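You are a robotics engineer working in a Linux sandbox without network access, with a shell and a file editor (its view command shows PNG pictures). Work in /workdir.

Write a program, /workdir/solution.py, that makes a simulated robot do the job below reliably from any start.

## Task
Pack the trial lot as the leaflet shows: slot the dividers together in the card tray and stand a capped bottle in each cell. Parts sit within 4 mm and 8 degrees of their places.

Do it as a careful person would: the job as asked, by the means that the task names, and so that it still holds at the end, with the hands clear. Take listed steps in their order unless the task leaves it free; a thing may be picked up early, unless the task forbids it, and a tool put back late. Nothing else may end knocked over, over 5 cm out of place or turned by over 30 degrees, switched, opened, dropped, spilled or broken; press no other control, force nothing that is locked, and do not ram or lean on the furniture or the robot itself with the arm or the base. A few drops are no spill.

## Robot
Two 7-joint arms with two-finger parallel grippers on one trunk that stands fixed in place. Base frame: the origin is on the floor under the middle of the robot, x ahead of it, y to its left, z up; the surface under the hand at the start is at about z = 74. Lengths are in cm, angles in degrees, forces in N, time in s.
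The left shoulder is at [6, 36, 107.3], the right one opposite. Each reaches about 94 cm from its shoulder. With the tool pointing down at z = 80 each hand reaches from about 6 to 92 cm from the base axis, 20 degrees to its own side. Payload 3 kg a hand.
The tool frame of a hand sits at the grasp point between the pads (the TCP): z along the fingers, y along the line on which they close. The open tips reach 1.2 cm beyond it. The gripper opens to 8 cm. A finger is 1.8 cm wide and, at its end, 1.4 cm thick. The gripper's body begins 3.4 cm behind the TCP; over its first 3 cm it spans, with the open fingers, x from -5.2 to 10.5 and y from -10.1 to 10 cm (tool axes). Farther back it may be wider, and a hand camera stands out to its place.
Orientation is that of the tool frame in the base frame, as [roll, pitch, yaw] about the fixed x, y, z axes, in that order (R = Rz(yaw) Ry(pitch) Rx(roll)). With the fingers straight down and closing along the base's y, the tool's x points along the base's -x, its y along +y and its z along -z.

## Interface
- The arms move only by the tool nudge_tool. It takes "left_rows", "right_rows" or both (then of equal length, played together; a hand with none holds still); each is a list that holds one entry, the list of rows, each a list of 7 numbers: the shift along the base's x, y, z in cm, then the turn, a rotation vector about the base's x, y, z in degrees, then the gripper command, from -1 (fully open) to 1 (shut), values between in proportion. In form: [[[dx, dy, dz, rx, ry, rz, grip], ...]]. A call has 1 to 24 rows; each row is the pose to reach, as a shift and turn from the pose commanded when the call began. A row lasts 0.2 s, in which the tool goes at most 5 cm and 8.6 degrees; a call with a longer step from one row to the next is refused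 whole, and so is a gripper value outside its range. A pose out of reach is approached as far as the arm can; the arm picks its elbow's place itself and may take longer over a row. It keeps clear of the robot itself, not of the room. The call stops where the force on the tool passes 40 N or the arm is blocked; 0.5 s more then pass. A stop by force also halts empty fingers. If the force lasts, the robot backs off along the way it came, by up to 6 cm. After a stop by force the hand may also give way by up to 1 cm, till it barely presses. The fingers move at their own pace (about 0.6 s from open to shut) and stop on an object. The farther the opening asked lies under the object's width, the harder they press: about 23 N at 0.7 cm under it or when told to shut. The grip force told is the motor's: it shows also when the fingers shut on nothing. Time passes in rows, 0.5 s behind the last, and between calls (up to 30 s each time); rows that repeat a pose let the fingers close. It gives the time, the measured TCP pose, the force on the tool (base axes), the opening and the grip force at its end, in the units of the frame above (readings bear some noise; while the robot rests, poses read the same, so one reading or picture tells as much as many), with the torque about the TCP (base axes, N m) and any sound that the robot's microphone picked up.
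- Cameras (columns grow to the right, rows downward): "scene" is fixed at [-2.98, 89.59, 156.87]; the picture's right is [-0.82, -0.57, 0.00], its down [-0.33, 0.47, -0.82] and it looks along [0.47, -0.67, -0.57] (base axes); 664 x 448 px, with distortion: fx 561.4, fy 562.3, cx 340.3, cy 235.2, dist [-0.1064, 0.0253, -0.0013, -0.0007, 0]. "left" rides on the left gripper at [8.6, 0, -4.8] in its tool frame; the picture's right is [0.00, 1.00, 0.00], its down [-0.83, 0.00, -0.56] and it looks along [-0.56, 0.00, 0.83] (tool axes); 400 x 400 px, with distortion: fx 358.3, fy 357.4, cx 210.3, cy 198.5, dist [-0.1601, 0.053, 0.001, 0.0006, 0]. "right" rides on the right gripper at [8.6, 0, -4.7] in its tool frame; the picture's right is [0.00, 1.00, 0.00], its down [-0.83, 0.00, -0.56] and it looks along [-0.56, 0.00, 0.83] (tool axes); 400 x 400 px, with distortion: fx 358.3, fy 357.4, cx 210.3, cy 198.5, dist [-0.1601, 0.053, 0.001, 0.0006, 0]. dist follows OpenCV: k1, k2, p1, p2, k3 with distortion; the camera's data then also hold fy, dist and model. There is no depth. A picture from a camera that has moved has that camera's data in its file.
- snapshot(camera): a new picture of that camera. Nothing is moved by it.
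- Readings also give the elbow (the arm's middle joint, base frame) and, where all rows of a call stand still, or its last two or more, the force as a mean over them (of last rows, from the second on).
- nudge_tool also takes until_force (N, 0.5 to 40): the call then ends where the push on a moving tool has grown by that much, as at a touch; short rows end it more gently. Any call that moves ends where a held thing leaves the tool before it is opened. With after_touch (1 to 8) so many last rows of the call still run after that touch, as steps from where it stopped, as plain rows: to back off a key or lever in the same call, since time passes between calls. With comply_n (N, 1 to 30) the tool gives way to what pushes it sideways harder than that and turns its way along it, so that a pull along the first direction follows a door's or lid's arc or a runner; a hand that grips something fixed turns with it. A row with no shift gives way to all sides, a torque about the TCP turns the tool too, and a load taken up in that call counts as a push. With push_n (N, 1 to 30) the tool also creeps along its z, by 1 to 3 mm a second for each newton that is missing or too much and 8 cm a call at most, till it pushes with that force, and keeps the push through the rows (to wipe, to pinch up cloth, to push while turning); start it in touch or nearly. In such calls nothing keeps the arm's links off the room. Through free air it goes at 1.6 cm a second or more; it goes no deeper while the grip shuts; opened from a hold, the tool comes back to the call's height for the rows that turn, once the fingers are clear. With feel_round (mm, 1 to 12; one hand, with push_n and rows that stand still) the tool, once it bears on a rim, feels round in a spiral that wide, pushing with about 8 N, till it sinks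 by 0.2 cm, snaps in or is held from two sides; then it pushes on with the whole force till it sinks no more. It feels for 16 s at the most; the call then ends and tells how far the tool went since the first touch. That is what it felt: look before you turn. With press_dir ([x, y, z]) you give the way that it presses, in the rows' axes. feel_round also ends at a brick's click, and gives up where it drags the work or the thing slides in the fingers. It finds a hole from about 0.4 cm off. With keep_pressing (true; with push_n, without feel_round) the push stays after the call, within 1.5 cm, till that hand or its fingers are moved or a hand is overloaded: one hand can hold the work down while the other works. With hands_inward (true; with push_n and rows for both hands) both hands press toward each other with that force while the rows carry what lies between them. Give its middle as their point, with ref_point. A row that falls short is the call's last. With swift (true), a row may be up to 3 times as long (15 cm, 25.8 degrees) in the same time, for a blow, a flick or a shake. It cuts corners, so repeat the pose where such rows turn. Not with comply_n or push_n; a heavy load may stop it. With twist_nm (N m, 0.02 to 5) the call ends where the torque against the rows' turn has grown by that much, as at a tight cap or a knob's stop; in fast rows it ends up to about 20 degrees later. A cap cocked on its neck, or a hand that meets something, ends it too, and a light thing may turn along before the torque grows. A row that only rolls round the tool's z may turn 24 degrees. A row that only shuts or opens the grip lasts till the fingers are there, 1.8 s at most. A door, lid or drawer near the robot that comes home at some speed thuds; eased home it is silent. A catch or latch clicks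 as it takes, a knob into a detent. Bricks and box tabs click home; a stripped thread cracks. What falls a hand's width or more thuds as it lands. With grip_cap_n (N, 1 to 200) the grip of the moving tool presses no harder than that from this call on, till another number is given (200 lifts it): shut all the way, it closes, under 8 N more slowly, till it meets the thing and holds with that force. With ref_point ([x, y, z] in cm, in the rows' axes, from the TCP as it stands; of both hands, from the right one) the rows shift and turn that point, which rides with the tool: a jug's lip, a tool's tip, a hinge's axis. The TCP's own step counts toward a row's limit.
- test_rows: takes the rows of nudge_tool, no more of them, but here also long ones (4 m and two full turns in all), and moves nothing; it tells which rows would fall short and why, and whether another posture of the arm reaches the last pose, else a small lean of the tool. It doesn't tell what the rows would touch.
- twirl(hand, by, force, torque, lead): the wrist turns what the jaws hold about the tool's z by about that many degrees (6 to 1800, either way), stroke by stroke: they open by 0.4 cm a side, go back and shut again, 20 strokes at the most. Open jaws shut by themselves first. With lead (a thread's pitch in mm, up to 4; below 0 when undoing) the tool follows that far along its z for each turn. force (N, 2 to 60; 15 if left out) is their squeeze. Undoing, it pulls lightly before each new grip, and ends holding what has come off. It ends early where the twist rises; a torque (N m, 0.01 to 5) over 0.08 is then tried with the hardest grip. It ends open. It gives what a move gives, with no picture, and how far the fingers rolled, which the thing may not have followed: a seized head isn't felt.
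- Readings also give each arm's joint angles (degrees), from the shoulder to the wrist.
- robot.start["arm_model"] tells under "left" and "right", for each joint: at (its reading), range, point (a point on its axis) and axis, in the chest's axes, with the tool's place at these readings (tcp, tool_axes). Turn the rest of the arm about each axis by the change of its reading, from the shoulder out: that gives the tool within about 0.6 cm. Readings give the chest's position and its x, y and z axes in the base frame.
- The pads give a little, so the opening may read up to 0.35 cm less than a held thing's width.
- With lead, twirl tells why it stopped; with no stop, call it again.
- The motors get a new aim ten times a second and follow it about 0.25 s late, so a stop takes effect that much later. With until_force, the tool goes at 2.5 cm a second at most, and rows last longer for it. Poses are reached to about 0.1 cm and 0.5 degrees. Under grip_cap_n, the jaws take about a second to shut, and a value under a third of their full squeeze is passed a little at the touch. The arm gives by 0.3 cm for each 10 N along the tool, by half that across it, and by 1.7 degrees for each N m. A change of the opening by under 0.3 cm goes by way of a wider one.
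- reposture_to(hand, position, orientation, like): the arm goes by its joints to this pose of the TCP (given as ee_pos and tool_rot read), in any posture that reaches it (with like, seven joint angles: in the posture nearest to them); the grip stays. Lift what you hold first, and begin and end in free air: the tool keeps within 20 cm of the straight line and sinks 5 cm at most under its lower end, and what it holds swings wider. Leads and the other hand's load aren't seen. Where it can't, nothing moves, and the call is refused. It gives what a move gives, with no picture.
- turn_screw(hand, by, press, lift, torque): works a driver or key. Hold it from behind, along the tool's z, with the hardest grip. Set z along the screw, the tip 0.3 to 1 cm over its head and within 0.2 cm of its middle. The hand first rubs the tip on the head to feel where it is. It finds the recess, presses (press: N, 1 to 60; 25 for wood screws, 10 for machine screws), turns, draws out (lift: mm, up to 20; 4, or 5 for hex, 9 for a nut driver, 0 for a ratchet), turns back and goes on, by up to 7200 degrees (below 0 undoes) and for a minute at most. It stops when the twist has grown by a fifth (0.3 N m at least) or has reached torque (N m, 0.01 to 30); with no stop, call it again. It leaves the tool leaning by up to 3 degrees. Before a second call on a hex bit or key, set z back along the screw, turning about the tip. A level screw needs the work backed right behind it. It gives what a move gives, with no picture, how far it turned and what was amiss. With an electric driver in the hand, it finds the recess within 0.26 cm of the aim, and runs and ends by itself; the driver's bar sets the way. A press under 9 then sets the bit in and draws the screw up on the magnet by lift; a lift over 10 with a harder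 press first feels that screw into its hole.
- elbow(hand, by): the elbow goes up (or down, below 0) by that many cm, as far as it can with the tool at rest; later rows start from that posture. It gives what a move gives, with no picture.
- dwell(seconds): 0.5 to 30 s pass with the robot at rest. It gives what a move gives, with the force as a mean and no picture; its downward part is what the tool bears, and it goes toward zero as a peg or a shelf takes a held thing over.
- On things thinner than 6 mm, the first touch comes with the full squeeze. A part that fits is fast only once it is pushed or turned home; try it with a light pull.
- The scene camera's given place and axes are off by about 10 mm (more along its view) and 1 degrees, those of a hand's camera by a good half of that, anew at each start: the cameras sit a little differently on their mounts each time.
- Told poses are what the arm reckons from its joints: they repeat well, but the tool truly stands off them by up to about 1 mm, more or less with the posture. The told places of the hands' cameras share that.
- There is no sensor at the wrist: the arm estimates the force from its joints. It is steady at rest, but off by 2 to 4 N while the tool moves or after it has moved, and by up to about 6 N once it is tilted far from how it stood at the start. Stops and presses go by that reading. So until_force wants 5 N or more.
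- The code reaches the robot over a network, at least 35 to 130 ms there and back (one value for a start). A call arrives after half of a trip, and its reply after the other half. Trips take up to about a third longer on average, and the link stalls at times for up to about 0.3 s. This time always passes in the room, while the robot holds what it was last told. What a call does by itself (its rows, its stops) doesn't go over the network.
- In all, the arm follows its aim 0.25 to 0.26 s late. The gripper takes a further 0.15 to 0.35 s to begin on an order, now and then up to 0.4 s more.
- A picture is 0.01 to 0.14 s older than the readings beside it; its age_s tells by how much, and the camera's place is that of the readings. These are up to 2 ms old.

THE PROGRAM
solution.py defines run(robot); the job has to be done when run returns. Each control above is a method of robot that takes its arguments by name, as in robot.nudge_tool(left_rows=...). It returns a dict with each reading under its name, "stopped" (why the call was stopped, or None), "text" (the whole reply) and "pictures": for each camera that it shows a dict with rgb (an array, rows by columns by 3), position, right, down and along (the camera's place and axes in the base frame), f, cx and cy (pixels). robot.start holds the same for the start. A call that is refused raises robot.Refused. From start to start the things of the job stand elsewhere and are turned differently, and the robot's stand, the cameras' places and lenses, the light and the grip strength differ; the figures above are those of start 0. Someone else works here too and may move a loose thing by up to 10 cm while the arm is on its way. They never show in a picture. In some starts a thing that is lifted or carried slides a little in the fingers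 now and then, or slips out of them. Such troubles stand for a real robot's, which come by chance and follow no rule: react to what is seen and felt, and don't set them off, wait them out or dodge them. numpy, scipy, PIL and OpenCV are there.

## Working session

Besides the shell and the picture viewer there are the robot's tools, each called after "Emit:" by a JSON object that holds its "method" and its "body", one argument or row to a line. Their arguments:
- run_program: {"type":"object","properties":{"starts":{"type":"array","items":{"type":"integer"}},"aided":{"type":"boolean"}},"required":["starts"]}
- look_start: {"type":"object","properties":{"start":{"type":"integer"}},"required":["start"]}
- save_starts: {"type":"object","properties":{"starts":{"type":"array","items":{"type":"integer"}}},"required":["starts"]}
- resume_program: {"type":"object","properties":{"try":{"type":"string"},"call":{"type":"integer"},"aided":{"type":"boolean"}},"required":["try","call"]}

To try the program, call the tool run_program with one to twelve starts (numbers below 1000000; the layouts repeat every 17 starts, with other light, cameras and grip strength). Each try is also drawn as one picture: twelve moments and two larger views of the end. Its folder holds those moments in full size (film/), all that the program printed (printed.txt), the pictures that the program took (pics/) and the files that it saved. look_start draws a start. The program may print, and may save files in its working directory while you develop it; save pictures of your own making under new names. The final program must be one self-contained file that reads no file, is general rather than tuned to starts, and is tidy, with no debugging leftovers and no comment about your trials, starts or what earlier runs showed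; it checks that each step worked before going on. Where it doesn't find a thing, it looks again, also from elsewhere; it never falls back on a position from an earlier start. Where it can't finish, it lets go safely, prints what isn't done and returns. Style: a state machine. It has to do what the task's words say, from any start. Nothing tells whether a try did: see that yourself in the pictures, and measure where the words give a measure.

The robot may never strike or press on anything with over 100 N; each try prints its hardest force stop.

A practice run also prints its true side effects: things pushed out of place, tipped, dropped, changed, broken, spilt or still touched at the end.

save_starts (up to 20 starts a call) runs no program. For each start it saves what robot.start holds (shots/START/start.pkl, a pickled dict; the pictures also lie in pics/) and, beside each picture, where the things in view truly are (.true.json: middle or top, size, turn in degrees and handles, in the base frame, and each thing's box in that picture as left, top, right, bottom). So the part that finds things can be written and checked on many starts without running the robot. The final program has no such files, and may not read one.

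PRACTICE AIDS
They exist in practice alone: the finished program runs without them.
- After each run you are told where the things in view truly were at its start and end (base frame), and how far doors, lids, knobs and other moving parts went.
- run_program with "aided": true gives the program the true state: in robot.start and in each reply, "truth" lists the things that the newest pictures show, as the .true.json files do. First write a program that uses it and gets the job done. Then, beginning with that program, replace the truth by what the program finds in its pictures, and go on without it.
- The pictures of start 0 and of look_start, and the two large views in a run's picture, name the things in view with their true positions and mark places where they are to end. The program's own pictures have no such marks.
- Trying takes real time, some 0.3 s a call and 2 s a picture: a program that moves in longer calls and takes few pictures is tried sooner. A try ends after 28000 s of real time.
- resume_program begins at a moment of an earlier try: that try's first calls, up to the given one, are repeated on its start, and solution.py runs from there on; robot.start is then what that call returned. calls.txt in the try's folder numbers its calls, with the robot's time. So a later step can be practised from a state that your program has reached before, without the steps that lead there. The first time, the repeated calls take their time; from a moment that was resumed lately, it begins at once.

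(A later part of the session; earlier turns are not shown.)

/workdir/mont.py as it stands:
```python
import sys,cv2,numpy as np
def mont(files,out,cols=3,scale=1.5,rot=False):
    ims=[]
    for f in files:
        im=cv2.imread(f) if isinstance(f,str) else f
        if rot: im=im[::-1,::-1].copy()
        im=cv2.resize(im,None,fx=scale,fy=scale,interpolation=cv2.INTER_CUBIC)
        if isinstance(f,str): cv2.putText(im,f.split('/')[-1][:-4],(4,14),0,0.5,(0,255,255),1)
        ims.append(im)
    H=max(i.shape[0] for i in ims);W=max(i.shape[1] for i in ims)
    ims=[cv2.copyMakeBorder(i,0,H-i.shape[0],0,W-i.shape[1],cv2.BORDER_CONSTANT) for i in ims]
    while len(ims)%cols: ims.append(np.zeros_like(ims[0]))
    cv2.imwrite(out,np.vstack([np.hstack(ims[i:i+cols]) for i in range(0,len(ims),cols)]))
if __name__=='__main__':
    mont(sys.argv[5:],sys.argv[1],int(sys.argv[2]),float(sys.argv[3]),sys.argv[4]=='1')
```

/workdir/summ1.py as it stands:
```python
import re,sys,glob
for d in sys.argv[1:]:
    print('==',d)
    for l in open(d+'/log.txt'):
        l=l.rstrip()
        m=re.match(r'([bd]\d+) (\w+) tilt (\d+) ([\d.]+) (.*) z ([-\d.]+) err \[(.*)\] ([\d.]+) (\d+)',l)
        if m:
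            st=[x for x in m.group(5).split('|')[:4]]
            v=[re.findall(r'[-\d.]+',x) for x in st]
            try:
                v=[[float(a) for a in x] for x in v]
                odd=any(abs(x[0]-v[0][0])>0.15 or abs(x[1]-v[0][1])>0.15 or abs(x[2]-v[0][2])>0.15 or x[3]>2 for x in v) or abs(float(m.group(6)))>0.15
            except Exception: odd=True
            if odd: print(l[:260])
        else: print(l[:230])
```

Emit:
{"method": "run_program", "body": {
  "starts": [17,18,21,22,23,24,25,27,29,30,31,32],
  "aided": true
}}

```text
start 17: the program ran to its end; ended at 421 s after 251 calls; force stops 0; side effects: none; picture: runs/006_start17/film.png
truly, at the start (base frame, cm): card tray middle [55.8, -2.1, 77.4], turned -76.0 degrees; short divider middle [54.3, 34.0, 77.7], turned -125.0 degrees; short divider middle [57.2, 32.0, 77.7], turned -125.0 degrees; short divider middle [60.2, 29.9, 77.7], turned -125.0 degrees; long divider middle [63.1, 27.8, 77.7], turned -125.0 degrees; long divider middle [66.1, 25.7, 77.7], turned -125.0 degrees; capped bottle middle [68.7, -28.7, 78.4], turned -97.0 degrees; capped bottle middle [49.2, -25.3, 78.4], turned -100.0 degrees; capped bottle middle [50.8, -42.1, 78.4], turned -82.0 degrees; capped bottle middle [58.8, -54.7, 78.4], turned 163.0 degrees; capped bottle middle [61.6, -37.2, 78.4], turned 2.0 degrees; capped bottle middle [69.5, -51.9, 78.4], turned 97.0 degrees; capped bottle middle [73.9, -14.4, 78.6], turned 38.0 degrees; capped bottle middle [86.3, -50.4, 78.4], turned 153.0 degrees; capped bottle middle [75.5, -32.3, 78.4], turned -9.0 degrees; capped bottle middle [83.5, -35.9, 78.4], turned -80.0 degrees
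truly, at the end (base frame, cm): card tray middle [55.8, -2.1, 77.4], turned -76.0 degrees; short divider middle [57.1, -7.2, 77.5], turned -166.0 degrees; short divider middle [55.8, -2.1, 77.5], turned -166.0 degrees; short divider middle [54.5, 2.9, 77.5], turned -166.0 degrees; long divider middle [58.4, -1.5, 77.5], turned 104.0 degrees; long divider middle [53.3, -2.7, 77.5], turned 104.0 degrees; capped bottle middle [61.6, -3.5, 79.0], turned -37.0 degrees; capped bottle middle [60.2, 1.7, 79.0], turned -70.0 degrees; capped bottle middle [56.4, -4.7, 79.0], turned -22.0 degrees; capped bottle middle [51.4, -6.0, 79.0], turned -137.0 degrees; capped bottle middle [53.9, 5.5, 79.0], turned 61.0 degrees; capped bottle middle [48.7, 4.1, 79.0], turned 156.0 degrees; capped bottle middle [59.0, 6.8, 79.0], turned 67.0 degrees; capped bottle middle [52.8, -11.1, 79.0], turned 62.0 degrees; capped bottle middle [62.8, -8.5, 79.0], turned 49.0 degrees; capped bottle middle [55.2, 0.3, 79.0], turned -20.0 degrees

start 18: the program ran to its end; ended at 400 s after 254 calls; force stops 0; side effects: none; picture: runs/006_start18/film.png
truly, at the start (base frame, cm): card tray middle [62.9, 11.4, 77.4], turned -90.0 degrees; short divider middle [50.8, 37.6, 77.7], turned -80.0 degrees; short divider middle [54.4, 38.3, 77.7], turned -80.0 degrees; short divider middle [57.9, 38.9, 77.7], turned -80.0 degrees; long divider middle [61.5, 39.5, 77.7], turned -80.0 degrees; long divider middle [65.0, 40.1, 77.7], turned -80.0 degrees; capped bottle middle [48.5, 18.2, 78.5], turned -148.0 degrees; capped bottle middle [61.7, -12.3, 78.4], turned -23.0 degrees; capped bottle middle [51.3, -35.1, 78.4], turned 139.0 degrees; capped bottle middle [47.5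, -3.9, 78.4], turned 158.0 degrees; capped bottle middle [85.7, -23.8, 78.4], turned -116.0 degrees; capped bottle middle [65.2, -25.8, 78.4], turned -66.0 degrees; capped bottle middle [68.4, -37.4, 78.4], turned -100.0 degrees; capped bottle middle [53.2, -15.5, 78.4], turned -84.0 degrees; capped bottle middle [73.1, -23.3, 78.4], turned 35.0 degrees; capped bottle middle [80.5, 4.7, 78.4], turned -84.0 degrees
truly, at the end (base frame, cm): card tray middle [63.0, 11.4, 77.4], turned -90.0 degrees; short divider middle [63.0, 6.2, 77.5], turned 0.0 degrees; short divider middle [63.0, 11.5, 77.5], turned 1.0 degrees; short divider middle [63.0, 16.7, 77.5], turned -1.0 degrees; long divider middle [65.6, 11.5, 77.5], turned -90.0 degrees; long divider middle [60.4, 11.4, 77.5], turned -90.0 degrees; capped bottle middle [68.4, 19.1, 79.0], turned -164.0 degrees; capped bottle middle [63.4, -20.3, 78.4], turned -22.0 degrees; capped bottle middle [57.7, 19.3, 79.0], turned -176.0 degrees; capped bottle middle [68.3, 14.1, 79.0], turned 143.0 degrees; capped bottle middle [57.6, 8.7, 79.0], turned 139.0 degrees; capped bottle middle [65.1, -25.3, 78.4], turned -66.0 degrees; capped bottle middle [57.7, 14.0, 79.0], turned -55.0 degrees; capped bottle middle [68.3, 3.6, 79.0], turned -68.0 degrees; capped bottle middle [62.9, 8.9, 79.0], turned 50.0 degrees; capped bottle middle [57.7, 3.5, 79.0], turned 21.0 degrees

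start 21: the program ran to its end; ended at 362 s after 222 calls; force stops 0; side effects: none; picture: runs/006_start21/film.png
truly, at the start (base frame, cm): card tray middle [51.7, 0.5, 77.4], turned -120.0 degrees; short divider middle [34.2, 28.3, 77.7], turned -83.0 degrees; short divider middle [37.8, 28.8, 77.7], turned -83.0 degrees; short divider middle [41.3, 29.2, 77.7], turned -83.0 degrees; long divider middle [44.9, 29.7, 77.7], turned -83.0 degrees; long divider middle [48.5, 30.1, 77.7], turned -83.0 degrees; capped bottle middle [40.8, -55.2, 78.4], turned -88.0 degrees; capped bottle middle [43.9, -25.2, 78.4], turned -134.0 degrees; capped bottle middle [33.8, -35.2, 78.4], turned -71.0 degrees; capped bottle middle [32.0, -12.5, 78.4], turned 161.0 degrees; capped bottle middle [62.4, -32.1, 78.4], turned 61.0 degrees; capped bottle middle [34.2, -25.9, 78.4], turned -169.0 degrees; capped bottle middle [53.8, -18.4, 78.6], turned 9.0 degrees; capped bottle middle [63.9, -47.3, 78.4], turned 134.0 degrees; capped bottle middle [54.9, -40.0, 78.4], turned -111.0 degrees; capped bottle middle [35.2, -44.0, 78.4], turned -55.0 degrees
truly, at the end (base frame, cm): card tray middle [51.7, 0.4, 77.4], turned -120.0 degrees; short divider middle [49.0, -4.2, 77.5], turned -30.0 degrees; short divider middle [51.7, 0.4, 77.5], turned -30.0 degrees; short divider middle [54.3, 4.9, 77.5], turned -30.0 degrees; long divider middle [54.0, -1.0, 77.5], turned -120.0 degrees; long divider middle [49.4, 1.7, 77.5], turned -120.0 degrees; capped bottle middle [45.8, 0.7, 79.0], turned -43.0 degrees; capped bottle middle [52.3, -9.0, 79.0], turned -149.0 degrees; capped bottle middle [53.1, 2.7, 79.0], turned -57.0 degrees; capped bottle middle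 [54.9, -4.5, 79.0], turned 146.0 degrees; capped bottle middle [57.6, 0.1, 79.0], turned 76.0 degrees; capped bottle middle [55.6, 7.2, 79.0], turned 176.0 degrees; capped bottle middle [60.2, 4.6, 79.0], turned -5.0 degrees; capped bottle middle [48.4, 5.4, 79.0], turned 149.0 degrees; capped bottle middle [50.5, -2.0, 79.0], turned -95.0 degrees; capped bottle middle [51.2, 9.9, 79.0], turned -40.0 degrees

start 22: the program ran to its end; ended at 363 s after 230 calls; force stops 0; side effects: none; picture: runs/006_start22/film.png
truly, at the start (base frame, cm): card tray middle [58.9, 5.7, 77.4], turned -95.0 degrees; short divider middle [61.1, 32.9, 77.7], turned -61.0 degrees; short divider middle [64.3, 34.6, 77.7], turned -61.0 degrees; short divider middle [67.4, 36.4, 77.7], turned -61.0 degrees; long divider middle [70.6, 38.2, 77.7], turned -61.0 degrees; long divider middle [73.7, 39.9, 77.7], turned -61.0 degrees; capped bottle middle [48.9, -36.8, 78.4], turned -27.0 degrees; capped bottle middle [49.7, -16.7, 78.4], turned 157.0 degrees; capped bottle middle [42.1, -8.5, 78.4], turned 75.0 degrees; capped bottle middle [40.7, 1.3, 78.4], turned -104.0 degrees; capped bottle middle [66.6, -28.3, 78.4], turned 52.0 degrees; capped bottle middle [57.6, -33.9, 78.4], turned -9.0 degrees; capped bottle middle [73.7, 5.5, 78.5], turned -34.0 degrees; capped bottle middle [48.7, -46.7, 78.4], turned 163.0 degrees; capped bottle middle [86.4, -30.3, 78.4], turned 41.0 degrees; capped bottle middle [44.3, -25.2, 78.4], turned 37.0 degrees
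truly, at the end (base frame, cm): card tray middle [58.9, 5.7, 77.4], turned -95.0 degrees; short divider middle [58.5, 0.5, 77.5], turned -5.0 degrees; short divider middle [58.9, 5.8, 77.5], turned -5.0 degrees; short divider middle [59.4, 11.0, 77.5], turned -5.0 degrees; long divider middle [61.5, 5.5, 77.5], turned -95.0 degrees; long divider middle [56.3, 6.0, 77.5], turned -95.0 degrees; capped bottle middle [54.4, 14.0, 79.0], turned 13.0 degrees; capped bottle middle [64.0, 2.6, 79.0], turned 167.0 degrees; capped bottle middle [63.5, -2.6, 79.0], turned 86.0 degrees; capped bottle middle [59.7, 13.5, 79.0], turned -124.0 degrees; capped bottle middle [58.7, 3.0, 79.0], turned 93.0 degrees; capped bottle middle [58.2, -2.2, 79.0], turned 31.0 degrees; capped bottle middle [64.7, 13.2, 79.0], turned -53.0 degrees; capped bottle middle [53.9, 8.8, 79.0], turned -157.0 degrees; capped bottle middle [53.6, 3.6, 79.0], turned -39.0 degrees; capped bottle middle [59.2, 8.3, 79.0], turned 47.0 degrees

start 23: the program ran to its end; ended at 400 s after 251 calls; force stops 0; side effects: none; picture: runs/006_start23/film.png
truly, at the start (base frame, cm): card tray middle [47.8, 17.7, 77.4], turned 172.0 degrees; short divider middle [53.9, 42.4, 77.7], turned -86.0 degrees; short divider middle [57.4, 42.7, 77.7], turned -86.0 degrees; short divider middle [61.0, 43.0, 77.7], turned -86.0 degrees; long divider middle [64.6, 43.2, 77.7], turned -86.0 degrees; long divider middle [68.2, 43.5, 77.7], turned -86.0 degrees; capped bottle middle [40.7, -32.1, 78.4], turned 20.0 degrees; capped bottle middle [36.6, 0.9, 78.4], turned -50.0 degrees; capped bottle middle [49.4, -35.5, 78.4], turned 62.0 degrees; capped bottle middle [45.9, -11.8, 78.4],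 turned 68.0 degrees; capped bottle middle [47.3, -22.0, 78.4], turned 179.0 degrees; capped bottle middle [40.6, -23.7, 78.4], turned 78.0 degrees; capped bottle middle [57.8, -37.9, 78.4], turned 58.0 degrees; capped bottle middle [56.2, -24.8, 78.4], turned -81.0 degrees; capped bottle middle [62.5, -14.1, 78.4], turned -26.0 degrees; capped bottle middle [72.3, 6.5, 78.4], turned -144.0 degrees
truly, at the end (base frame, cm): card tray middle [47.9, 17.7, 77.4], turned 172.0 degrees; short divider middle [53.1, 17.0, 77.5], turned -98.0 degrees; short divider middle [47.9, 17.7, 77.5], turned -98.0 degrees; short divider middle [42.7, 18.4, 77.5], turned -98.0 degrees; long divider middle [48.3, 20.3, 77.5], turned -8.0 degrees; long divider middle [47.5, 15.1, 77.5], turned -8.0 degrees; capped bottle middle [44.5, 12.8, 79.0], turned 57.0 degrees; capped bottle middle [46.0, 23.3, 79.0], turned -40.0 degrees; capped bottle middle [49.9, 12.0, 79.0], turned 98.0 degrees; capped bottle middle [51.2, 22.5, 79.0], turned 75.0 degrees; capped bottle middle [50.7, 17.3, 79.0], turned -174.0 degrees; capped bottle middle [45.4, 18.1, 79.0], turned 85.0 degrees; capped bottle middle [39.4, 13.5, 79.0], turned 95.0 degrees; capped bottle middle [40.0, 18.9, 79.0], turned -74.0 degrees; capped bottle middle [40.9, 23.8, 79.0], turned -20.0 degrees; capped bottle middle [56.5, 21.8, 79.0], turned -167.0 degrees

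start 24: the program ran to its end; ended at 341 s after 217 calls; force stops 0; side effects: none; picture: runs/006_start24/film.png
truly, at the start (base frame, cm): card tray middle [57.0, 3.4, 77.4], turned 91.0 degrees; short divider middle [44.2, 25.1, 77.7], turned -65.0 degrees; short divider middle [47.5, 26.6, 77.7], turned -65.0 degrees; short divider middle [50.7, 28.1, 77.7], turned -65.0 degrees; long divider middle [54.0, 29.6, 77.7], turned -65.0 degrees; long divider middle [57.3, 31.1, 77.7], turned -65.0 degrees; capped bottle middle [38.0, 6.9, 78.4], turned -28.0 degrees; capped bottle middle [50.0, -31.2, 78.4], turned -99.0 degrees; capped bottle middle [41.2, -23.0, 78.4], turned -96.0 degrees; capped bottle middle [41.6, -6.8, 78.6], turned 180.0 degrees; capped bottle middle [56.0, -19.4, 78.4], turned 176.0 degrees; capped bottle middle [61.4, -39.1, 78.4], turned 114.0 degrees; capped bottle middle [48.0, -21.1, 78.4], turned -97.0 degrees; capped bottle middle [40.0, -35.8, 78.4], turned 39.0 degrees; capped bottle middle [70.2, -20.4, 78.4], turned -94.0 degrees; capped bottle middle [46.0, -47.1, 78.4], turned -55.0 degrees
truly, at the end (base frame, cm): card tray middle [57.2, 3.4, 77.4], turned 91.0 degrees; short divider middle [57.4, -1.8, 77.5], turned 0.0 degrees; short divider middle [57.3, 3.4, 77.5], turned 1.0 degrees; short divider middle [57.1, 8.6, 77.5], turned 1.0 degrees; long divider middle [59.8, 3.5, 77.5], turned -89.0 degrees; long divider middle [54.6, 3.4, 77.5], turned -89.0 degrees; capped bottle middle [62.1, 11.3, 79.0], turned -48.0 degrees; capped bottle middle [57.3, 0.8, 79.0], turned -54.0 degrees; capped bottle middle [57.2, 6.0, 79.0], turned -80.0 degrees; capped bottle middle [62.4, 6.2, 79.0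], turned -164.0 degrees; capped bottle middle [62.6, 0.9, 79.0], turned -168.0 degrees; capped bottle middle [51.8, 11.1, 79.0], turned 160.0 degrees; capped bottle middle [57.1, 11.3, 79.0], turned -81.0 degrees; capped bottle middle [57.3, -4.4, 79.0], turned 85.0 degrees; capped bottle middle [62.7, -4.4, 79.0], turned -78.0 degrees; capped bottle middle [51.9, 6.0, 79.0], turned -9.0 degrees

start 25: the program ran to its end; ended at 359 s after 231 calls; force stops 0; side effects: none; picture: runs/006_start25/film.png
truly, at the start (base frame, cm): card tray middle [60.8, 9.5, 77.4], turned -113.0 degrees; short divider middle [48.4, 31.9, 77.7], turned -57.0 degrees; short divider middle [51.5, 33.8, 77.7], turned -57.0 degrees; short divider middle [54.5, 35.8, 77.7], turned -57.0 degrees; long divider middle [57.5, 37.7, 77.7], turned -57.0 degrees; long divider middle [60.5, 39.7, 77.7], turned -57.0 degrees; capped bottle middle [40.2, 11.8, 78.4], turned -82.0 degrees; capped bottle middle [45.3, -30.4, 78.4], turned 151.0 degrees; capped bottle middle [61.9, -28.1, 78.4], turned -88.0 degrees; capped bottle middle [48.9, -16.4, 78.4], turned 33.0 degrees; capped bottle middle [59.7, -20.2, 78.4], turned 155.0 degrees; capped bottle middle [51.9, -40.9, 78.4], turned 61.0 degrees; capped bottle middle [56.7, -10.1, 78.6], turned 176.0 degrees; capped bottle middle [42.4, -44.8, 78.4], turned 6.0 degrees; capped bottle middle [70.7, -39.4, 78.4], turned -23.0 degrees; capped bottle middle [76.9, -13.3, 78.4], turned 31.0 degrees
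truly, at the end (base frame, cm): card tray middle [60.9, 9.5, 77.4], turned -113.0 degrees; short divider middle [58.9, 4.7, 77.5], turned -23.0 degrees; short divider middle [60.9, 9.5, 77.5], turned -23.0 degrees; short divider middle [63.0, 14.3, 77.5], turned -23.0 degrees; long divider middle [63.4, 8.5, 77.5], turned -113.0 degrees; long divider middle [58.5, 10.6, 77.5], turned -113.0 degrees; capped bottle middle [68.9, 14.8, 79.0], turned -29.0 degrees; capped bottle middle [61.9, 12.0, 79.0], turned 173.0 degrees; capped bottle middle [62.8, -19.2, 76.4], turned -7.0 degrees; capped bottle middle [62.7, 0.3, 79.0], turned 25.0 degrees; capped bottle middle [64.0, 16.7, 79.0], turned 147.0 degrees; capped bottle middle [57.8, 2.4, 79.0], turned 83.0 degrees; capped bottle middle [66.8, 9.9, 79.0], turned 168.0 degrees; capped bottle middle [55.9, -30.3, 76.4], turned 25.0 degrees; capped bottle middle [59.8, 7.2, 79.0], turned -1.0 degrees; capped bottle middle [64.7, 5.1, 79.0], turned 22.0 degrees

start 27: the program ran to its end; ended at 330 s after 209 calls; force stops 0; side effects: none; picture: runs/006_start27/film.png
truly, at the start (base frame, cm): card tray middle [63.0, 6.4, 77.4], turned 93.0 degrees; short divider middle [47.5, 30.8, 77.7], turned -63.0 degrees; short divider middle [50.7, 32.4, 77.7], turned -63.0 degrees; short divider middle [53.9, 34.1, 77.7], turned -63.0 degrees; long divider middle [57.1, 35.7, 77.7], turned -63.0 degrees; long divider middle [60.4, 37.3, 77.7], turned -63.0 degrees; capped bottle middle [40.1, 14.3, 78.4], turned -120.0 degrees; capped bottle middle [55.0, -23.8, 78.4], turned 132.0 degrees; capped bottle middle [45.6, -23.2, 78.4], turned 32.0 degrees; capped bottle middle [77.1, -4.1,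 78.4], turned -77.0 degrees; capped bottle middle [65.1, -19.2, 78.4], turned -22.0 degrees; capped bottle middle [48.7, -0.2, 78.6], turned -76.0 degrees; capped bottle middle [54.7, -13.1, 78.5], turned 91.0 degrees; capped bottle middle [89.0, -18.4, 78.4], turned 101.0 degrees; capped bottle middle [64.1, -29.9, 78.4], turned 94.0 degrees; capped bottle middle [44.9, -13.2, 78.4], turned 68.0 degrees
truly, at the end (base frame, cm): card tray middle [62.9, 6.4, 77.4], turned 92.0 degrees; short divider middle [63.1, 1.1, 77.5], turned 2.0 degrees; short divider middle [62.9, 6.4, 77.5], turned 4.0 degrees; short divider middle [62.7, 11.6, 77.5], turned 2.0 degrees; long divider middle [65.5, 6.5, 77.5], turned -88.0 degrees; long divider middle [60.3, 6.2, 77.5], turned -88.0 degrees; capped bottle middle [67.9, 14.4, 79.0], turned -133.0 degrees; capped bottle middle [63.0, 3.8, 79.0], turned 149.0 degrees; capped bottle middle [63.1, -1.5, 79.0], turned 49.0 degrees; capped bottle middle [68.0, 9.3, 79.0], turned -60.0 degrees; capped bottle middle [63.0, 8.9, 79.0], turned -5.0 degrees; capped bottle middle [68.5, -1.3, 79.0], turned -59.0 degrees; capped bottle middle [68.1, 4.2, 79.0], turned 108.0 degrees; capped bottle middle [57.6, 8.9, 79.0], turned -32.0 degrees; capped bottle middle [57.3, 14.1, 79.0], turned 141.0 degrees; capped bottle middle [62.5, 14.3, 79.0], turned 85.0 degrees

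start 29: the program ran to its end; ended at 354 s after 222 calls; force stops 0; side effects: none; picture: runs/006_start29/film.png
truly, at the start (base frame, cm): card tray middle [60.2, 6.9, 77.4], turned -177.0 degrees; short divider middle [57.5, 32.8, 77.7], turned -74.0 degrees; short divider middle [61.0, 33.8, 77.7], turned -74.0 degrees; short divider middle [64.5, 34.8, 77.7], turned -74.0 degrees; long divider middle [67.9, 35.7, 77.7], turned -74.0 degrees; long divider middle [71.4, 36.7, 77.7], turned -74.0 degrees; capped bottle middle [49.1, -15.7, 78.4], turned 103.0 degrees; capped bottle middle [53.5, -41.4, 78.4], turned -160.0 degrees; capped bottle middle [42.7, -45.7, 78.4], turned 47.0 degrees; capped bottle middle [58.2, -15.9, 78.4], turned -14.0 degrees; capped bottle middle [67.6, -23.7, 78.4], turned -5.0 degrees; capped bottle middle [51.4, -27.6, 78.4], turned 20.0 degrees; capped bottle middle [86.1, -18.5, 78.4], turned -116.0 degrees; capped bottle middle [61.9, -38.3, 78.4], turned 15.0 degrees; capped bottle middle [40.1, -23.0, 78.4], turned -34.0 degrees; capped bottle middle [76.3, -27.5, 78.4], turned -32.0 degrees
truly, at the end (base frame, cm): card tray middle [60.2, 6.7, 77.4], turned -176.0 degrees; short divider middle [55.0, 6.4, 77.5], turned -86.0 degrees; short divider middle [60.2, 6.7, 77.5], turned -87.0 degrees; short divider middle [65.4, 7.0, 77.5], turned -86.0 degrees; long divider middle [60.4, 4.1, 77.5], turned 3.0 degrees; long divider middle [60.0, 9.3, 77.5], turned 3.0 degrees; capped bottle middle [57.4, 11.8, 79.0], turned 122.0 degrees; capped bottle middle [68.4, 1.9, 79.0], turned -112.0 degrees; capped bottle middle [63.0, 1.6, 79.0], turned 95.0 degrees; capped bottle middle [62.5,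 12.1, 79.0], turned 4.0 degrees; capped bottle middle [68.2, 7.2, 79.0], turned 14.0 degrees; capped bottle middle [62.8, 6.8, 79.0], turned 38.0 degrees; capped bottle middle [57.9, 1.2, 79.0], turned 111.0 degrees; capped bottle middle [52.3, 6.3, 79.0], turned 63.0 degrees; capped bottle middle [51.9, 11.6, 79.0], turned -15.0 degrees; capped bottle middle [57.6, 6.6, 79.0], turned 16.0 degrees

start 30: the program ran to its end; ended at 328 s after 209 calls; force stops 0; side effects: none; picture: runs/006_start30/film.png
truly, at the start (base frame, cm): card tray middle [45.0, -3.3, 77.4], turned -7.0 degrees; short divider middle [41.9, 26.0, 77.7], turned -70.0 degrees; short divider middle [45.3, 27.2, 77.7], turned -70.0 degrees; short divider middle [48.7, 28.5, 77.7], turned -70.0 degrees; long divider middle [52.1, 29.7, 77.7], turned -70.0 degrees; long divider middle [55.4, 31.0, 77.7], turned -70.0 degrees; capped bottle middle [52.6, -17.5, 78.6], turned 150.0 degrees; capped bottle middle [43.5, -17.7, 78.6], turned -90.0 degrees; capped bottle middle [54.7, -33.4, 78.4], turned -147.0 degrees; capped bottle middle [70.4, -29.2, 78.4], turned 133.0 degrees; capped bottle middle [54.1, -45.3, 78.4], turned 159.0 degrees; capped bottle middle [33.2, -25.4, 78.4], turned -1.0 degrees; capped bottle middle [68.3, -5.3, 78.4], turned 68.0 degrees; capped bottle middle [66.9, -46.0, 78.4], turned -8.0 degrees; capped bottle middle [36.7, -34.5, 78.4], turned -15.0 degrees; capped bottle middle [65.8, 3.7, 78.4], turned -12.0 degrees
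truly, at the end (base frame, cm): card tray middle [45.0, -3.4, 77.4], turned -7.0 degrees; short divider middle [50.2, -4.0, 77.5], turned -97.0 degrees; short divider middle [45.0, -3.4, 77.5], turned -97.0 degrees; short divider middle [39.8, -2.8, 77.5], turned -97.0 degrees; long divider middle [45.3, -0.8, 77.5], turned -7.0 degrees; long divider middle [44.7, -6.0, 77.5], turned -7.0 degrees; capped bottle middle [43.0, 2.2, 79.0], turned 158.0 degrees; capped bottle middle [48.2, 1.5, 79.0], turned -82.0 degrees; capped bottle middle [47.6, -3.8, 79.0], turned -109.0 degrees; capped bottle middle [37.1, -2.4, 79.0], turned 171.0 degrees; capped bottle middle [52.1, -9.5, 79.0], turned -163.0 degrees; capped bottle middle [37.7, 2.8, 79.0], turned 7.0 degrees; capped bottle middle [52.8, -4.4, 79.0], turned 76.0 degrees; capped bottle middle [46.9, -8.9, 79.0], turned 31.0 degrees; capped bottle middle [42.3, -2.9, 79.0], turned 23.0 degrees; capped bottle middle [53.4, 1.0, 79.0], turned -4.0 degrees

start 31: the program ran to its end; ended at 351 s after 222 calls; force stops 0; side effects: none; picture: runs/006_start31/film.png
truly, at the start (base frame, cm): card tray middle [58.9, -2.7, 77.4], turned -97.0 degrees; short divider middle [45.4, 25.2, 77.7], turned -54.0 degrees; short divider middle [48.4, 27.3, 77.7], turned -54.0 degrees; short divider middle [51.3, 29.4, 77.7], turned -54.0 degrees; long divider middle [54.2, 31.4, 77.7], turned -54.0 degrees; long divider middle [57.1, 33.5, 77.7], turned -54.0 degrees; capped bottle middle [40.2, -11.0, 78.4], turned -148.0 degrees; capped bottle middle [62.2, -26.8, 78.4], turned 64.0 degrees; capped bottle middle [45.0, -36.1, 78.4], turned 127.0 degrees; capped bottle middle [73.2, -54.3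, 78.4], turned 73.0 degrees; capped bottle middle [45.8, -53.7, 78.4], turned 122.0 degrees; capped bottle middle [56.6, -37.4, 78.4], turned -179.0 degrees; capped bottle middle [75.9, -0.7, 78.4], turned 67.0 degrees; capped bottle middle [43.3, -19.6, 78.4], turned -29.0 degrees; capped bottle middle [53.8, -28.7, 78.4], turned 75.0 degrees; capped bottle middle [76.2, -8.7, 78.4], turned -169.0 degrees
truly, at the end (base frame, cm): card tray middle [59.1, -2.7, 77.4], turned -97.0 degrees; short divider middle [58.6, -7.9, 77.5], turned -7.0 degrees; short divider middle [59.2, -2.6, 77.5], turned -7.0 degrees; short divider middle [59.8, 2.5, 77.5], turned -7.0 degrees; long divider middle [61.8, -3.0, 77.5], turned -97.0 degrees; long divider middle [56.6, -2.4, 77.5], turned -97.0 degrees; capped bottle middle [64.0, -6.0, 79.0], turned -140.0 degrees; capped bottle middle [60.0, 5.1, 79.0], turned 73.0 degrees; capped bottle middle [54.9, 5.8, 79.0], turned 165.0 degrees; capped bottle middle [53.6, -4.6, 79.0], turned 111.0 degrees; capped bottle middle [54.3, 0.6, 79.0], turned -170.0 degrees; capped bottle middle [58.1, -10.6, 79.0], turned -141.0 degrees; capped bottle middle [65.3, 4.6, 79.0], turned 74.0 degrees; capped bottle middle [63.4, -11.0, 79.0], turned -20.0 degrees; capped bottle middle [59.4, 0.0, 79.0], turned 113.0 degrees; capped bottle middle [64.7, -0.8, 79.0], turned -161.0 degrees

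start 32: the program ran to its end; ended at 337 s after 209 calls; force stops 0; side effects: none; picture: runs/006_start32/film.png
truly, at the start (base frame, cm): card tray middle [64.0, -10.0, 77.4], turned -90.0 degrees; short divider middle [48.8, 24.6, 77.7], turned -92.0 degrees; short divider middle [52.4, 24.5, 77.7], turned -92.0 degrees; short divider middle [56.0, 24.3, 77.7], turned -92.0 degrees; long divider middle [59.6, 24.2, 77.7], turned -92.0 degrees; long divider middle [63.2, 24.1, 77.7], turned -92.0 degrees; capped bottle middle [50.7, -9.9, 78.6], turned 23.0 degrees; capped bottle middle [49.4, -44.6, 78.4], turned -120.0 degrees; capped bottle middle [53.6, -30.9, 78.4], turned -172.0 degrees; capped bottle middle [79.0, 0.8, 78.5], turned -118.0 degrees; capped bottle middle [46.2, -32.5, 78.4], turned 167.0 degrees; capped bottle middle [65.9, -60.6, 78.4], turned -35.0 degrees; capped bottle middle [60.6, -36.9, 78.4], turned -173.0 degrees; capped bottle middle [87.5, -34.9, 78.4], turned -35.0 degrees; capped bottle middle [67.4, -29.1, 78.4], turned -118.0 degrees; capped bottle middle [51.1, -23.7, 78.6], turned -73.0 degrees
truly, at the end (base frame, cm): card tray middle [64.1, -10.0, 77.4], turned -90.0 degrees; short divider middle [64.1, -15.2, 77.5], turned 0.0 degrees; short divider middle [64.1, -10.0, 77.5], turned 0.0 degrees; short divider middle [64.0, -4.7, 77.5], turned 0.0 degrees; long divider middle [66.7, -10.0, 77.5], turned -90.0 degrees; long divider middle [61.4, -10.0, 77.5], turned -90.0 degrees; capped bottle middle [69.2, -2.2, 79.0], turned 38.0 degrees; capped bottle middle [64.1, -12.6, 79.0], turned -75.0 degrees; capped bottle middle [64.1, -2.1, 79.0], turned -126.0 degrees; capped bottle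 middle [58.9, -2.0, 79.0], turned 106.0 degrees; capped bottle middle [64.2, -7.3, 79.0], turned -147.0 degrees; capped bottle middle [63.9, -17.7, 79.0], turned 40.0 degrees; capped bottle middle [69.2, -17.9, 79.0], turned -128.0 degrees; capped bottle middle [58.8, -7.4, 79.0], turned -140.0 degrees; capped bottle middle [69.3, -7.4, 79.0], turned -73.0 degrees; capped bottle middle [69.2, -12.6, 79.0], turned -58.0 degrees
```

```bash
cd /workdir; for d in runs/006_*; do echo "== $d slides: $(python3 summ1.py $d | grep -cE '^[bd][0-9]+ .* z (0\.[2-9]|1)')"; grep -E "DROPPED|MOVED|STOP|TEXT" $d/log.txt | sed -e "s/the commanded pose.*//" | cut -c1-400; done; mv runs/006_* data/
```

```text
== runs/006_start17 slides: 0
  SRC MOVED 181.9 b2 [ 68.7 -28.7] ([73.9, -25.7, 78.4], -96.0, 0)
  SRC MOVED 300.1 b7 [ 50.7 -55.2] ([50.7, -55.2, 78.4], -84.0, 0)
== runs/006_start18 slides: 0
  SRC MOVED 144.1 b1 [ 61.7 -12.3] ([63.4, -20.3, 78.4], -22.0, 0)
  SRC MOVED 176.2 b2 [74.5 -6.8] ([74.5, -6.8, 78.6], -157.0, 5)
== runs/006_start21 slides: 1
  TEXT 61.3 ['left hand out of reach, approached as far as the arm can: row 3 (row 3: joint 4 at its end (1 is at the shoulder); short by 0.6 cm and 0.0 degrees)']
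== runs/006_start22 slides: 0
  SRC MOVED 143.9 b1 [42.1 -8.5] ([40.5, -11.1, 78.4], 76.0, 0)
== runs/006_start23 slides: 0
  SRC MOVED 145.1 b1 [36.6  0.9] ([36.4, -5.9, 78.4], -47.0, 0)
  SRC MOVED 307.7 b8 [ 68.2 -27.3] ([68.2, -27.3, 78.4], -180.0, 0)
== runs/006_start24 slides: 0
  SRC MOVED 119.6 b0 [38.   6.9] ([36.0, 12.3, 78.4], -34.0, 0)
== runs/006_start25 slides: 0
  STOP 235.9 stopped in row 6 (right hand): the held thing left the tool; 
  DROPPED b5 lift after 2.4 src [ 61.9 -28.1] tcp [ 61.89 -28.04  93.5 ] dst [61.9 11.9] ['grip ([0.0, 0.0, -3.8], 0) o4.0', 'lift ([0.9, 8.8, -17.1], 90) o0.0'] {'([62.8, -19.2, 76.4], -7.0, 90)'}
  SRC MOVED 314.5 b8 [ 42.4 -44.8] ([49.9, -47.9, 78.4], 3.0, 0)
  STOP 355.1 stopped in row 14 (right hand): the held thing left the tool; 
  TEXT 355.1 ['heard: thud']
  DROPPED b9 carry after 5.0 src [ 49.9 -47.9] tcp [ 54.03 -12.05  93.43] dst [57.1 14. ] ['grip ([0.0, -0.0, -3.7], 0) o4.0', 'lift ([0.0, 0.1, -3.7], 0) o4.0', 'hover ([7.0, -8.9, -17.0], 90) o0.0'] {'([55.9, -30.3, 76.4], 25.0, 90)', '([62.8, -19.2, 76.4], -7.0, 90)'}
== runs/006_start27 slides: 0
== runs/006_start29 slides: 0
== runs/006_start30 slides: 0
== runs/006_start31 slides: 0
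== runs/006_start32 slides: 0
```

```bash
cd /workdir
cat > base.py <<'E'
import math, time, pickle, os
import numpy as np, cv2
from scipy.spatial.transform import Rotation as Rot
LOG=open('log.txt','w')
def print(*a): LOG.write(' '.join(map(str,a))+'\n'); LOG.flush()
DOWN = np.diag([-1., 1., -1.])
def tool(yaw=0., tilt=0., roll=0.): return Rot.from_euler('ZYX',[yaw,tilt,roll],degrees=True).as_matrix() @ DOWN
class Bot:
    def __init__(s, robot):
        s.r = robot; s.last = robot.start; s.n=0; s.yaw={'left':0.,'right':0.}
        s.grip = {'left': -1., 'right': -1.}; s.truth=robot.start.get('truth')
    def pose(s, h):
        R=Rot.from_euler('xyz', s.last[h + '_tool_rot'], degrees=True).as_matrix()
        a=Rot.from_matrix(R@DOWN).as_euler('ZYX',degrees=True); a[0]+=360*round((s.yaw[h]-a[0])/360); s.yaw[h]=a[0]
        return np.array(s.last[h + '_ee_pos'], float), a
    def go(s, h, p=None, ang=None, opening=None, step=4., turn=7., hold=0, **kw):
        if opening is not None: s.grip[h]=1-opening/4
        while True:
            p0,a0=s.pose(h); p=p0 if p is None else np.array(p,float); a=a0 if ang is None else np.array((list(ang)+[0])[:3],float)
            n=max(1,math.ceil(np.linalg.norm(p-p0)/step),math.ceil(np.linalg.norm(a-a0)/turn)); m=min(n,20)
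            rows=[[*map(float,(p-p0)*k/n),*map(float,Rot.from_matrix(tool(*(a0+(a-a0)*k/n))@tool(*a0).T).as_rotvec(degrees=True)),s.grip[h]] for k in range(1,m+1)]
            rows+=[rows[-1]]*min(hold,24-m)
            r=s.last=s.r.nudge_tool(**{h+'_rows':[rows]},**kw)
            extra=[l[:150] for l in r['text'].split('\n') if not l.startswith(('left_','right_','chest','clock','left joints','right joints'))]
            if extra: print('  TEXT',r['clock'],extra)
            s.pose(h)
            if m==n or r['stopped'] or 'out of reach' in r['text']: return r
    def snap(s, c, tag):
        r = s.r.snapshot(camera=c); s.truth=r.get('truth'); s.n+=1
        pickle.dump(dict(pic=r['pictures'][c],truth=s.truth,cam=c,tag=tag,read={k:v for k,v in s.last.items() if k not in('truth','pictures')}), open(f'{s.n:03d}_{tag}_{c}.pkl', 'wb'))
        return r
    def near(s,name,p):
        c=[t for t in s.truth if name in t['name']]
        return min(c,key=lambda t:np.linalg.norm(np.array(t['centre'])[:len(p)]-p)) if c else None
E
cat base.py > solution.py; cat >> solution.py <<'E'
def run(robot):
    b=Bot(robot); L,R='left','right'
    b.go(R,[38,-50,106],(0,0))
    b.go(L,[67.7,2.3,90],(-88,0),opening=3)
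    for i in range(4): print('settle',b.pose(L)); b.go(L,[67.7,2.3,90],(-88,0))
    b.go(L,[67.7,2.3,80.3],(-88,0),step=2,until_force=8); r=b.go(L,opening=0,hold=1); print(r['left_opening'])
    r=b.go(L,[60.7,2.3,80.3],(-88,0),step=0.7); print(r['left_wrist_force']); b.go(L,opening=3,hold=1); b.go(L,[60.7,2.3,95]); b.snap(L,'tray'); print(b.near('tray',[0,0]))
    # short divider laid flat
    b.go(L,[69.6,23.5,90],(-88,0),opening=2.2); b.go(L,[69.6,23.5,79.6],step=2,until_force=8); b.go(L,opening=0,hold=1); b.go(L,[69.6,23.5,89],step=2)
    b.go(L,[56,32,89],(-88,0)); b.go(L,opening=6,hold=8); b.go(L,[56,32,100],(0,20)); b.snap(L,'flat'); t=b.near('short',[56,32]); print(t)
    if t['centre'][2]<75:
        c=np.array(t['centre'][:2]); y=(t['yaw']+150)%180-150
        b.go(L,[*c,82],(y,0),opening=7.5); b.go(L,[*c,82],(y,0)); r=b.go(L,[*c,75.0],step=0.6,until_force=6); print('touch',b.pose(L))
        b.go(L,[*c,b.pose(L)[0][2]+0.03]); r=b.go(L,opening=0,hold=6,grip_cap_n=4); print(r['left_opening'],r['left_grip_force']); b.snap(L,'edge')
        r=b.go(L,[*c,90],step=1.5); print(r['left_opening'],r['left_grip_force']); b.snap(L,'edge'); print(b.near('short',c))
        r=b.go(L,[*c,95],(y,0,60),turn=5); print(r['left_opening'],r['left_grip_force'],b.pose(L)); b.snap(L,'edge'); print(b.near('short',c)); b.snap('scene','edge')
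        b.go(L,[*c,90],(y,0,0)); b.go(L,[*c,75.4],step=1,until_force=6); b.go(L,opening=7.5,hold=2,grip_cap_n=200); b.go(L,[*c,95])
    b.go(L,[38,50,106],(0,0))
    # bottle laid down, stood up
    s=np.array([55.9,-29.4])
    b.go(R,[*s,90],(180,-40),opening=6.5); b.go(R,[*s,81.9],step=1,until_force=8); b.go(R,opening=0,hold=1); b.go(R,[*s,95],step=2)
    b.go(R,[50,-38,90],(180,50)); b.snap('scene','lay'); print(b.pose(R),b.last['right_joint angles'])
    b.go(R,[50,-38,76.2],step=1,until_force=6); print(b.pose(R)); b.snap('scene','lay'); b.go(R,opening=7,hold=4); b.go(R,[50,-38,90]); b.snap(R,'lying'); print(b.near('bottle',[53,-38]))
    b.go(R,[50,-38,100],(0,20)); b.snap(R,'lying'); t=b.near('bottle',[53,-38]); print(t)
E
```

```text
(no output)
```

Emit:
{"method": "run_program", "body": {
  "starts": [20],
  "aided": true
}}

```text
start 20: the program ran to its end; ended at 76 s after 36 calls; force stops 0; side effects: none; picture: runs/007_start20/film.png
truly, at the start (base frame, cm): card tray middle [78.4, 2.6, 77.4], turned -178.0 degrees; short divider middle [69.6, 23.5, 77.7], turned -88.0 degrees; short divider middle [73.2, 23.6, 77.7], turned -88.0 degrees; short divider middle [76.8, 23.7, 77.7], turned -88.0 degrees; long divider middle [80.4, 23.9, 77.7], turned -88.0 degrees; long divider middle [84.0, 24.0, 77.7], turned -88.0 degrees; capped bottle middle [56.9, 7.5, 78.6], turned 17.0 degrees; capped bottle middle [52.8, -55.9, 78.4], turned 167.0 degrees; capped bottle middle [60.9, -21.7, 78.6], turned -155.0 degrees; capped bottle middle [69.2, -39.1, 78.4], turned -139.0 degrees; capped bottle middle [90.3, -47.6, 78.4], turned -75.0 degrees; capped bottle middle [55.9, -29.4, 78.4], turned 152.0 degrees; capped bottle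 middle [74.0, -12.5, 78.6], turned 179.0 degrees; capped bottle middle [59.4, -9.6, 78.6], turned -162.0 degrees; capped bottle middle [73.9, -23.2, 78.5], turned 10.0 degrees; capped bottle middle [80.7, -31.9, 78.4], turned -83.0 degrees
truly, at the end (base frame, cm): card tray middle [71.4, 2.6, 77.4], turned -178.0 degrees; short divider middle [55.9, 32.0, 76.9], turned -88.0 degrees; short divider middle [73.1, 23.6, 77.7], turned -88.0 degrees; short divider middle [76.7, 23.7, 77.7], turned -88.0 degrees; long divider middle [80.3, 23.9, 77.7], turned -88.0 degrees; long divider middle [83.9, 24.0, 77.7], turned -88.0 degrees; capped bottle middle [56.9, 7.5, 78.6], turned 17.0 degrees; capped bottle middle [52.8, -55.9, 78.4], turned 167.0 degrees; capped bottle middle [60.9, -21.7, 78.6], turned -155.0 degrees; capped bottle middle [69.2, -39.1, 78.4], turned -139.0 degrees; capped bottle middle [90.3, -47.6, 78.4], turned -75.0 degrees; capped bottle middle [53.4, -38.1, 76.4], turned 90.0 degrees; capped bottle middle [74.0, -12.5, 78.6], turned 179.0 degrees; capped bottle middle [59.4, -9.6, 78.6], turned -162.0 degrees; capped bottle middle [73.9, -23.2, 78.5], turned 10.0 degrees; capped bottle middle [80.7, -31.9, 78.4], turned -83.0 degrees
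```

```bash
cd /workdir; cat runs/007_start20/log.txt | cut -c1-250
```

```text
settle (array([67.68,  2.27, 90.12]), array([-88. ,  -0.3,  -0.1]))
settle (array([67.73,  2.37, 89.85]), array([-87.9,   0.3,   0. ]))
settle (array([67.73,  2.22, 90.01]), array([-87.9,   0. ,   0.3]))
settle (array([67.66,  2.3 , 90.02]), array([-88.4,  -0.3,  -0.1]))
0.63
[0.4, 0.5, -0.4]
{'name': 'card tray', 'centre': [71.4, 2.6, 77.4], 'size': [22.1, 16.1, 6.4], 'yaw': -178.0, 'tilt': 0, 'foot_top_z': [74.2, 80.6]}
  TEXT 34.6 ['heard: thud']
{'name': 'short divider', 'centre': [55.9, 32.0, 76.9], 'size': [15.3, 0.3, 5.8], 'yaw': -88.0, 'tilt': 0, 'foot_top_z': [74.0, 79.8]}
(array([ 50.05, -37.94,  89.99]), array([ 1.798e+02,  4.970e+01, -1.000e-01])) [-107.9, 57.9, 82.7, 157.4, -147.1, 37.2, -87.8]
  TEXT 65.7 ['right hand out of reach, approached as far as the arm can: row 10 (row 10: joint 5 at its end (1 is at the shoulder); short by 0.5 cm and 0.0 degrees)']
(array([ 50.04, -38.1 ,  80.64]), array([ 1.799e+02,  4.990e+01, -1.000e-01]))
{'name': 'capped bottle', 'centre': [53.4, -38.1, 76.4], 'size': [4.7, 4.7, 8.8], 'yaw': 90.0, 'tilt': 90, 'foot_top_z': [73.2, 79.5]}
{'name': 'capped bottle', 'centre': [53.4, -38.1, 76.4], 'size': [4.7, 4.7, 8.8], 'yaw': 90.0, 'tilt': 90, 'foot_top_z': [73.2, 79.5]}
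```

```bash
cd /workdir; mv runs/007* data/
cat > pk.py <<'E'
import pickle,glob,cv2,numpy as np
from mont import mont
def load(pat): return [dict(pickle.load(open(f,'rb')),file=f) for f in sorted(glob.glob(pat))]
def bgr(d,label=True):
    im=d['pic']['rgb'][:,:,::-1].copy()
    if label: cv2.putText(im,d['file'].split('start')[-1][:-4],(3,12),0,0.4,(0,255,255),1)
    return im
E
python3 - <<'E'
from pk import *
L=load('data/005_start5/*_b0_*')[1:]+load('data/005_start7/*_b6_*')[1:]
mont([bgr(d) for d in L],'tmp/a.png',6,0.83)
L=[load(f'data/005_start{s}/*survey_right*')[i] for s,i in ((0,0),(4,3),(5,2),(6,1),(7,3),(8,2))]+[load(f'data/005_start{s}/*survey_left*')[i] for s,i in ((0,0),(4,2),(5,1),(6,3),(7,2),(9,1))]
mont([bgr(d) for d in L],'tmp/b.png',6,0.83)
a=cv2.imread('tmp/a.png');b=cv2.imread('tmp/b.png');cv2.imwrite('tmp/a.png',np.vstack([a,b]))
E
```

```text
(no output)
```

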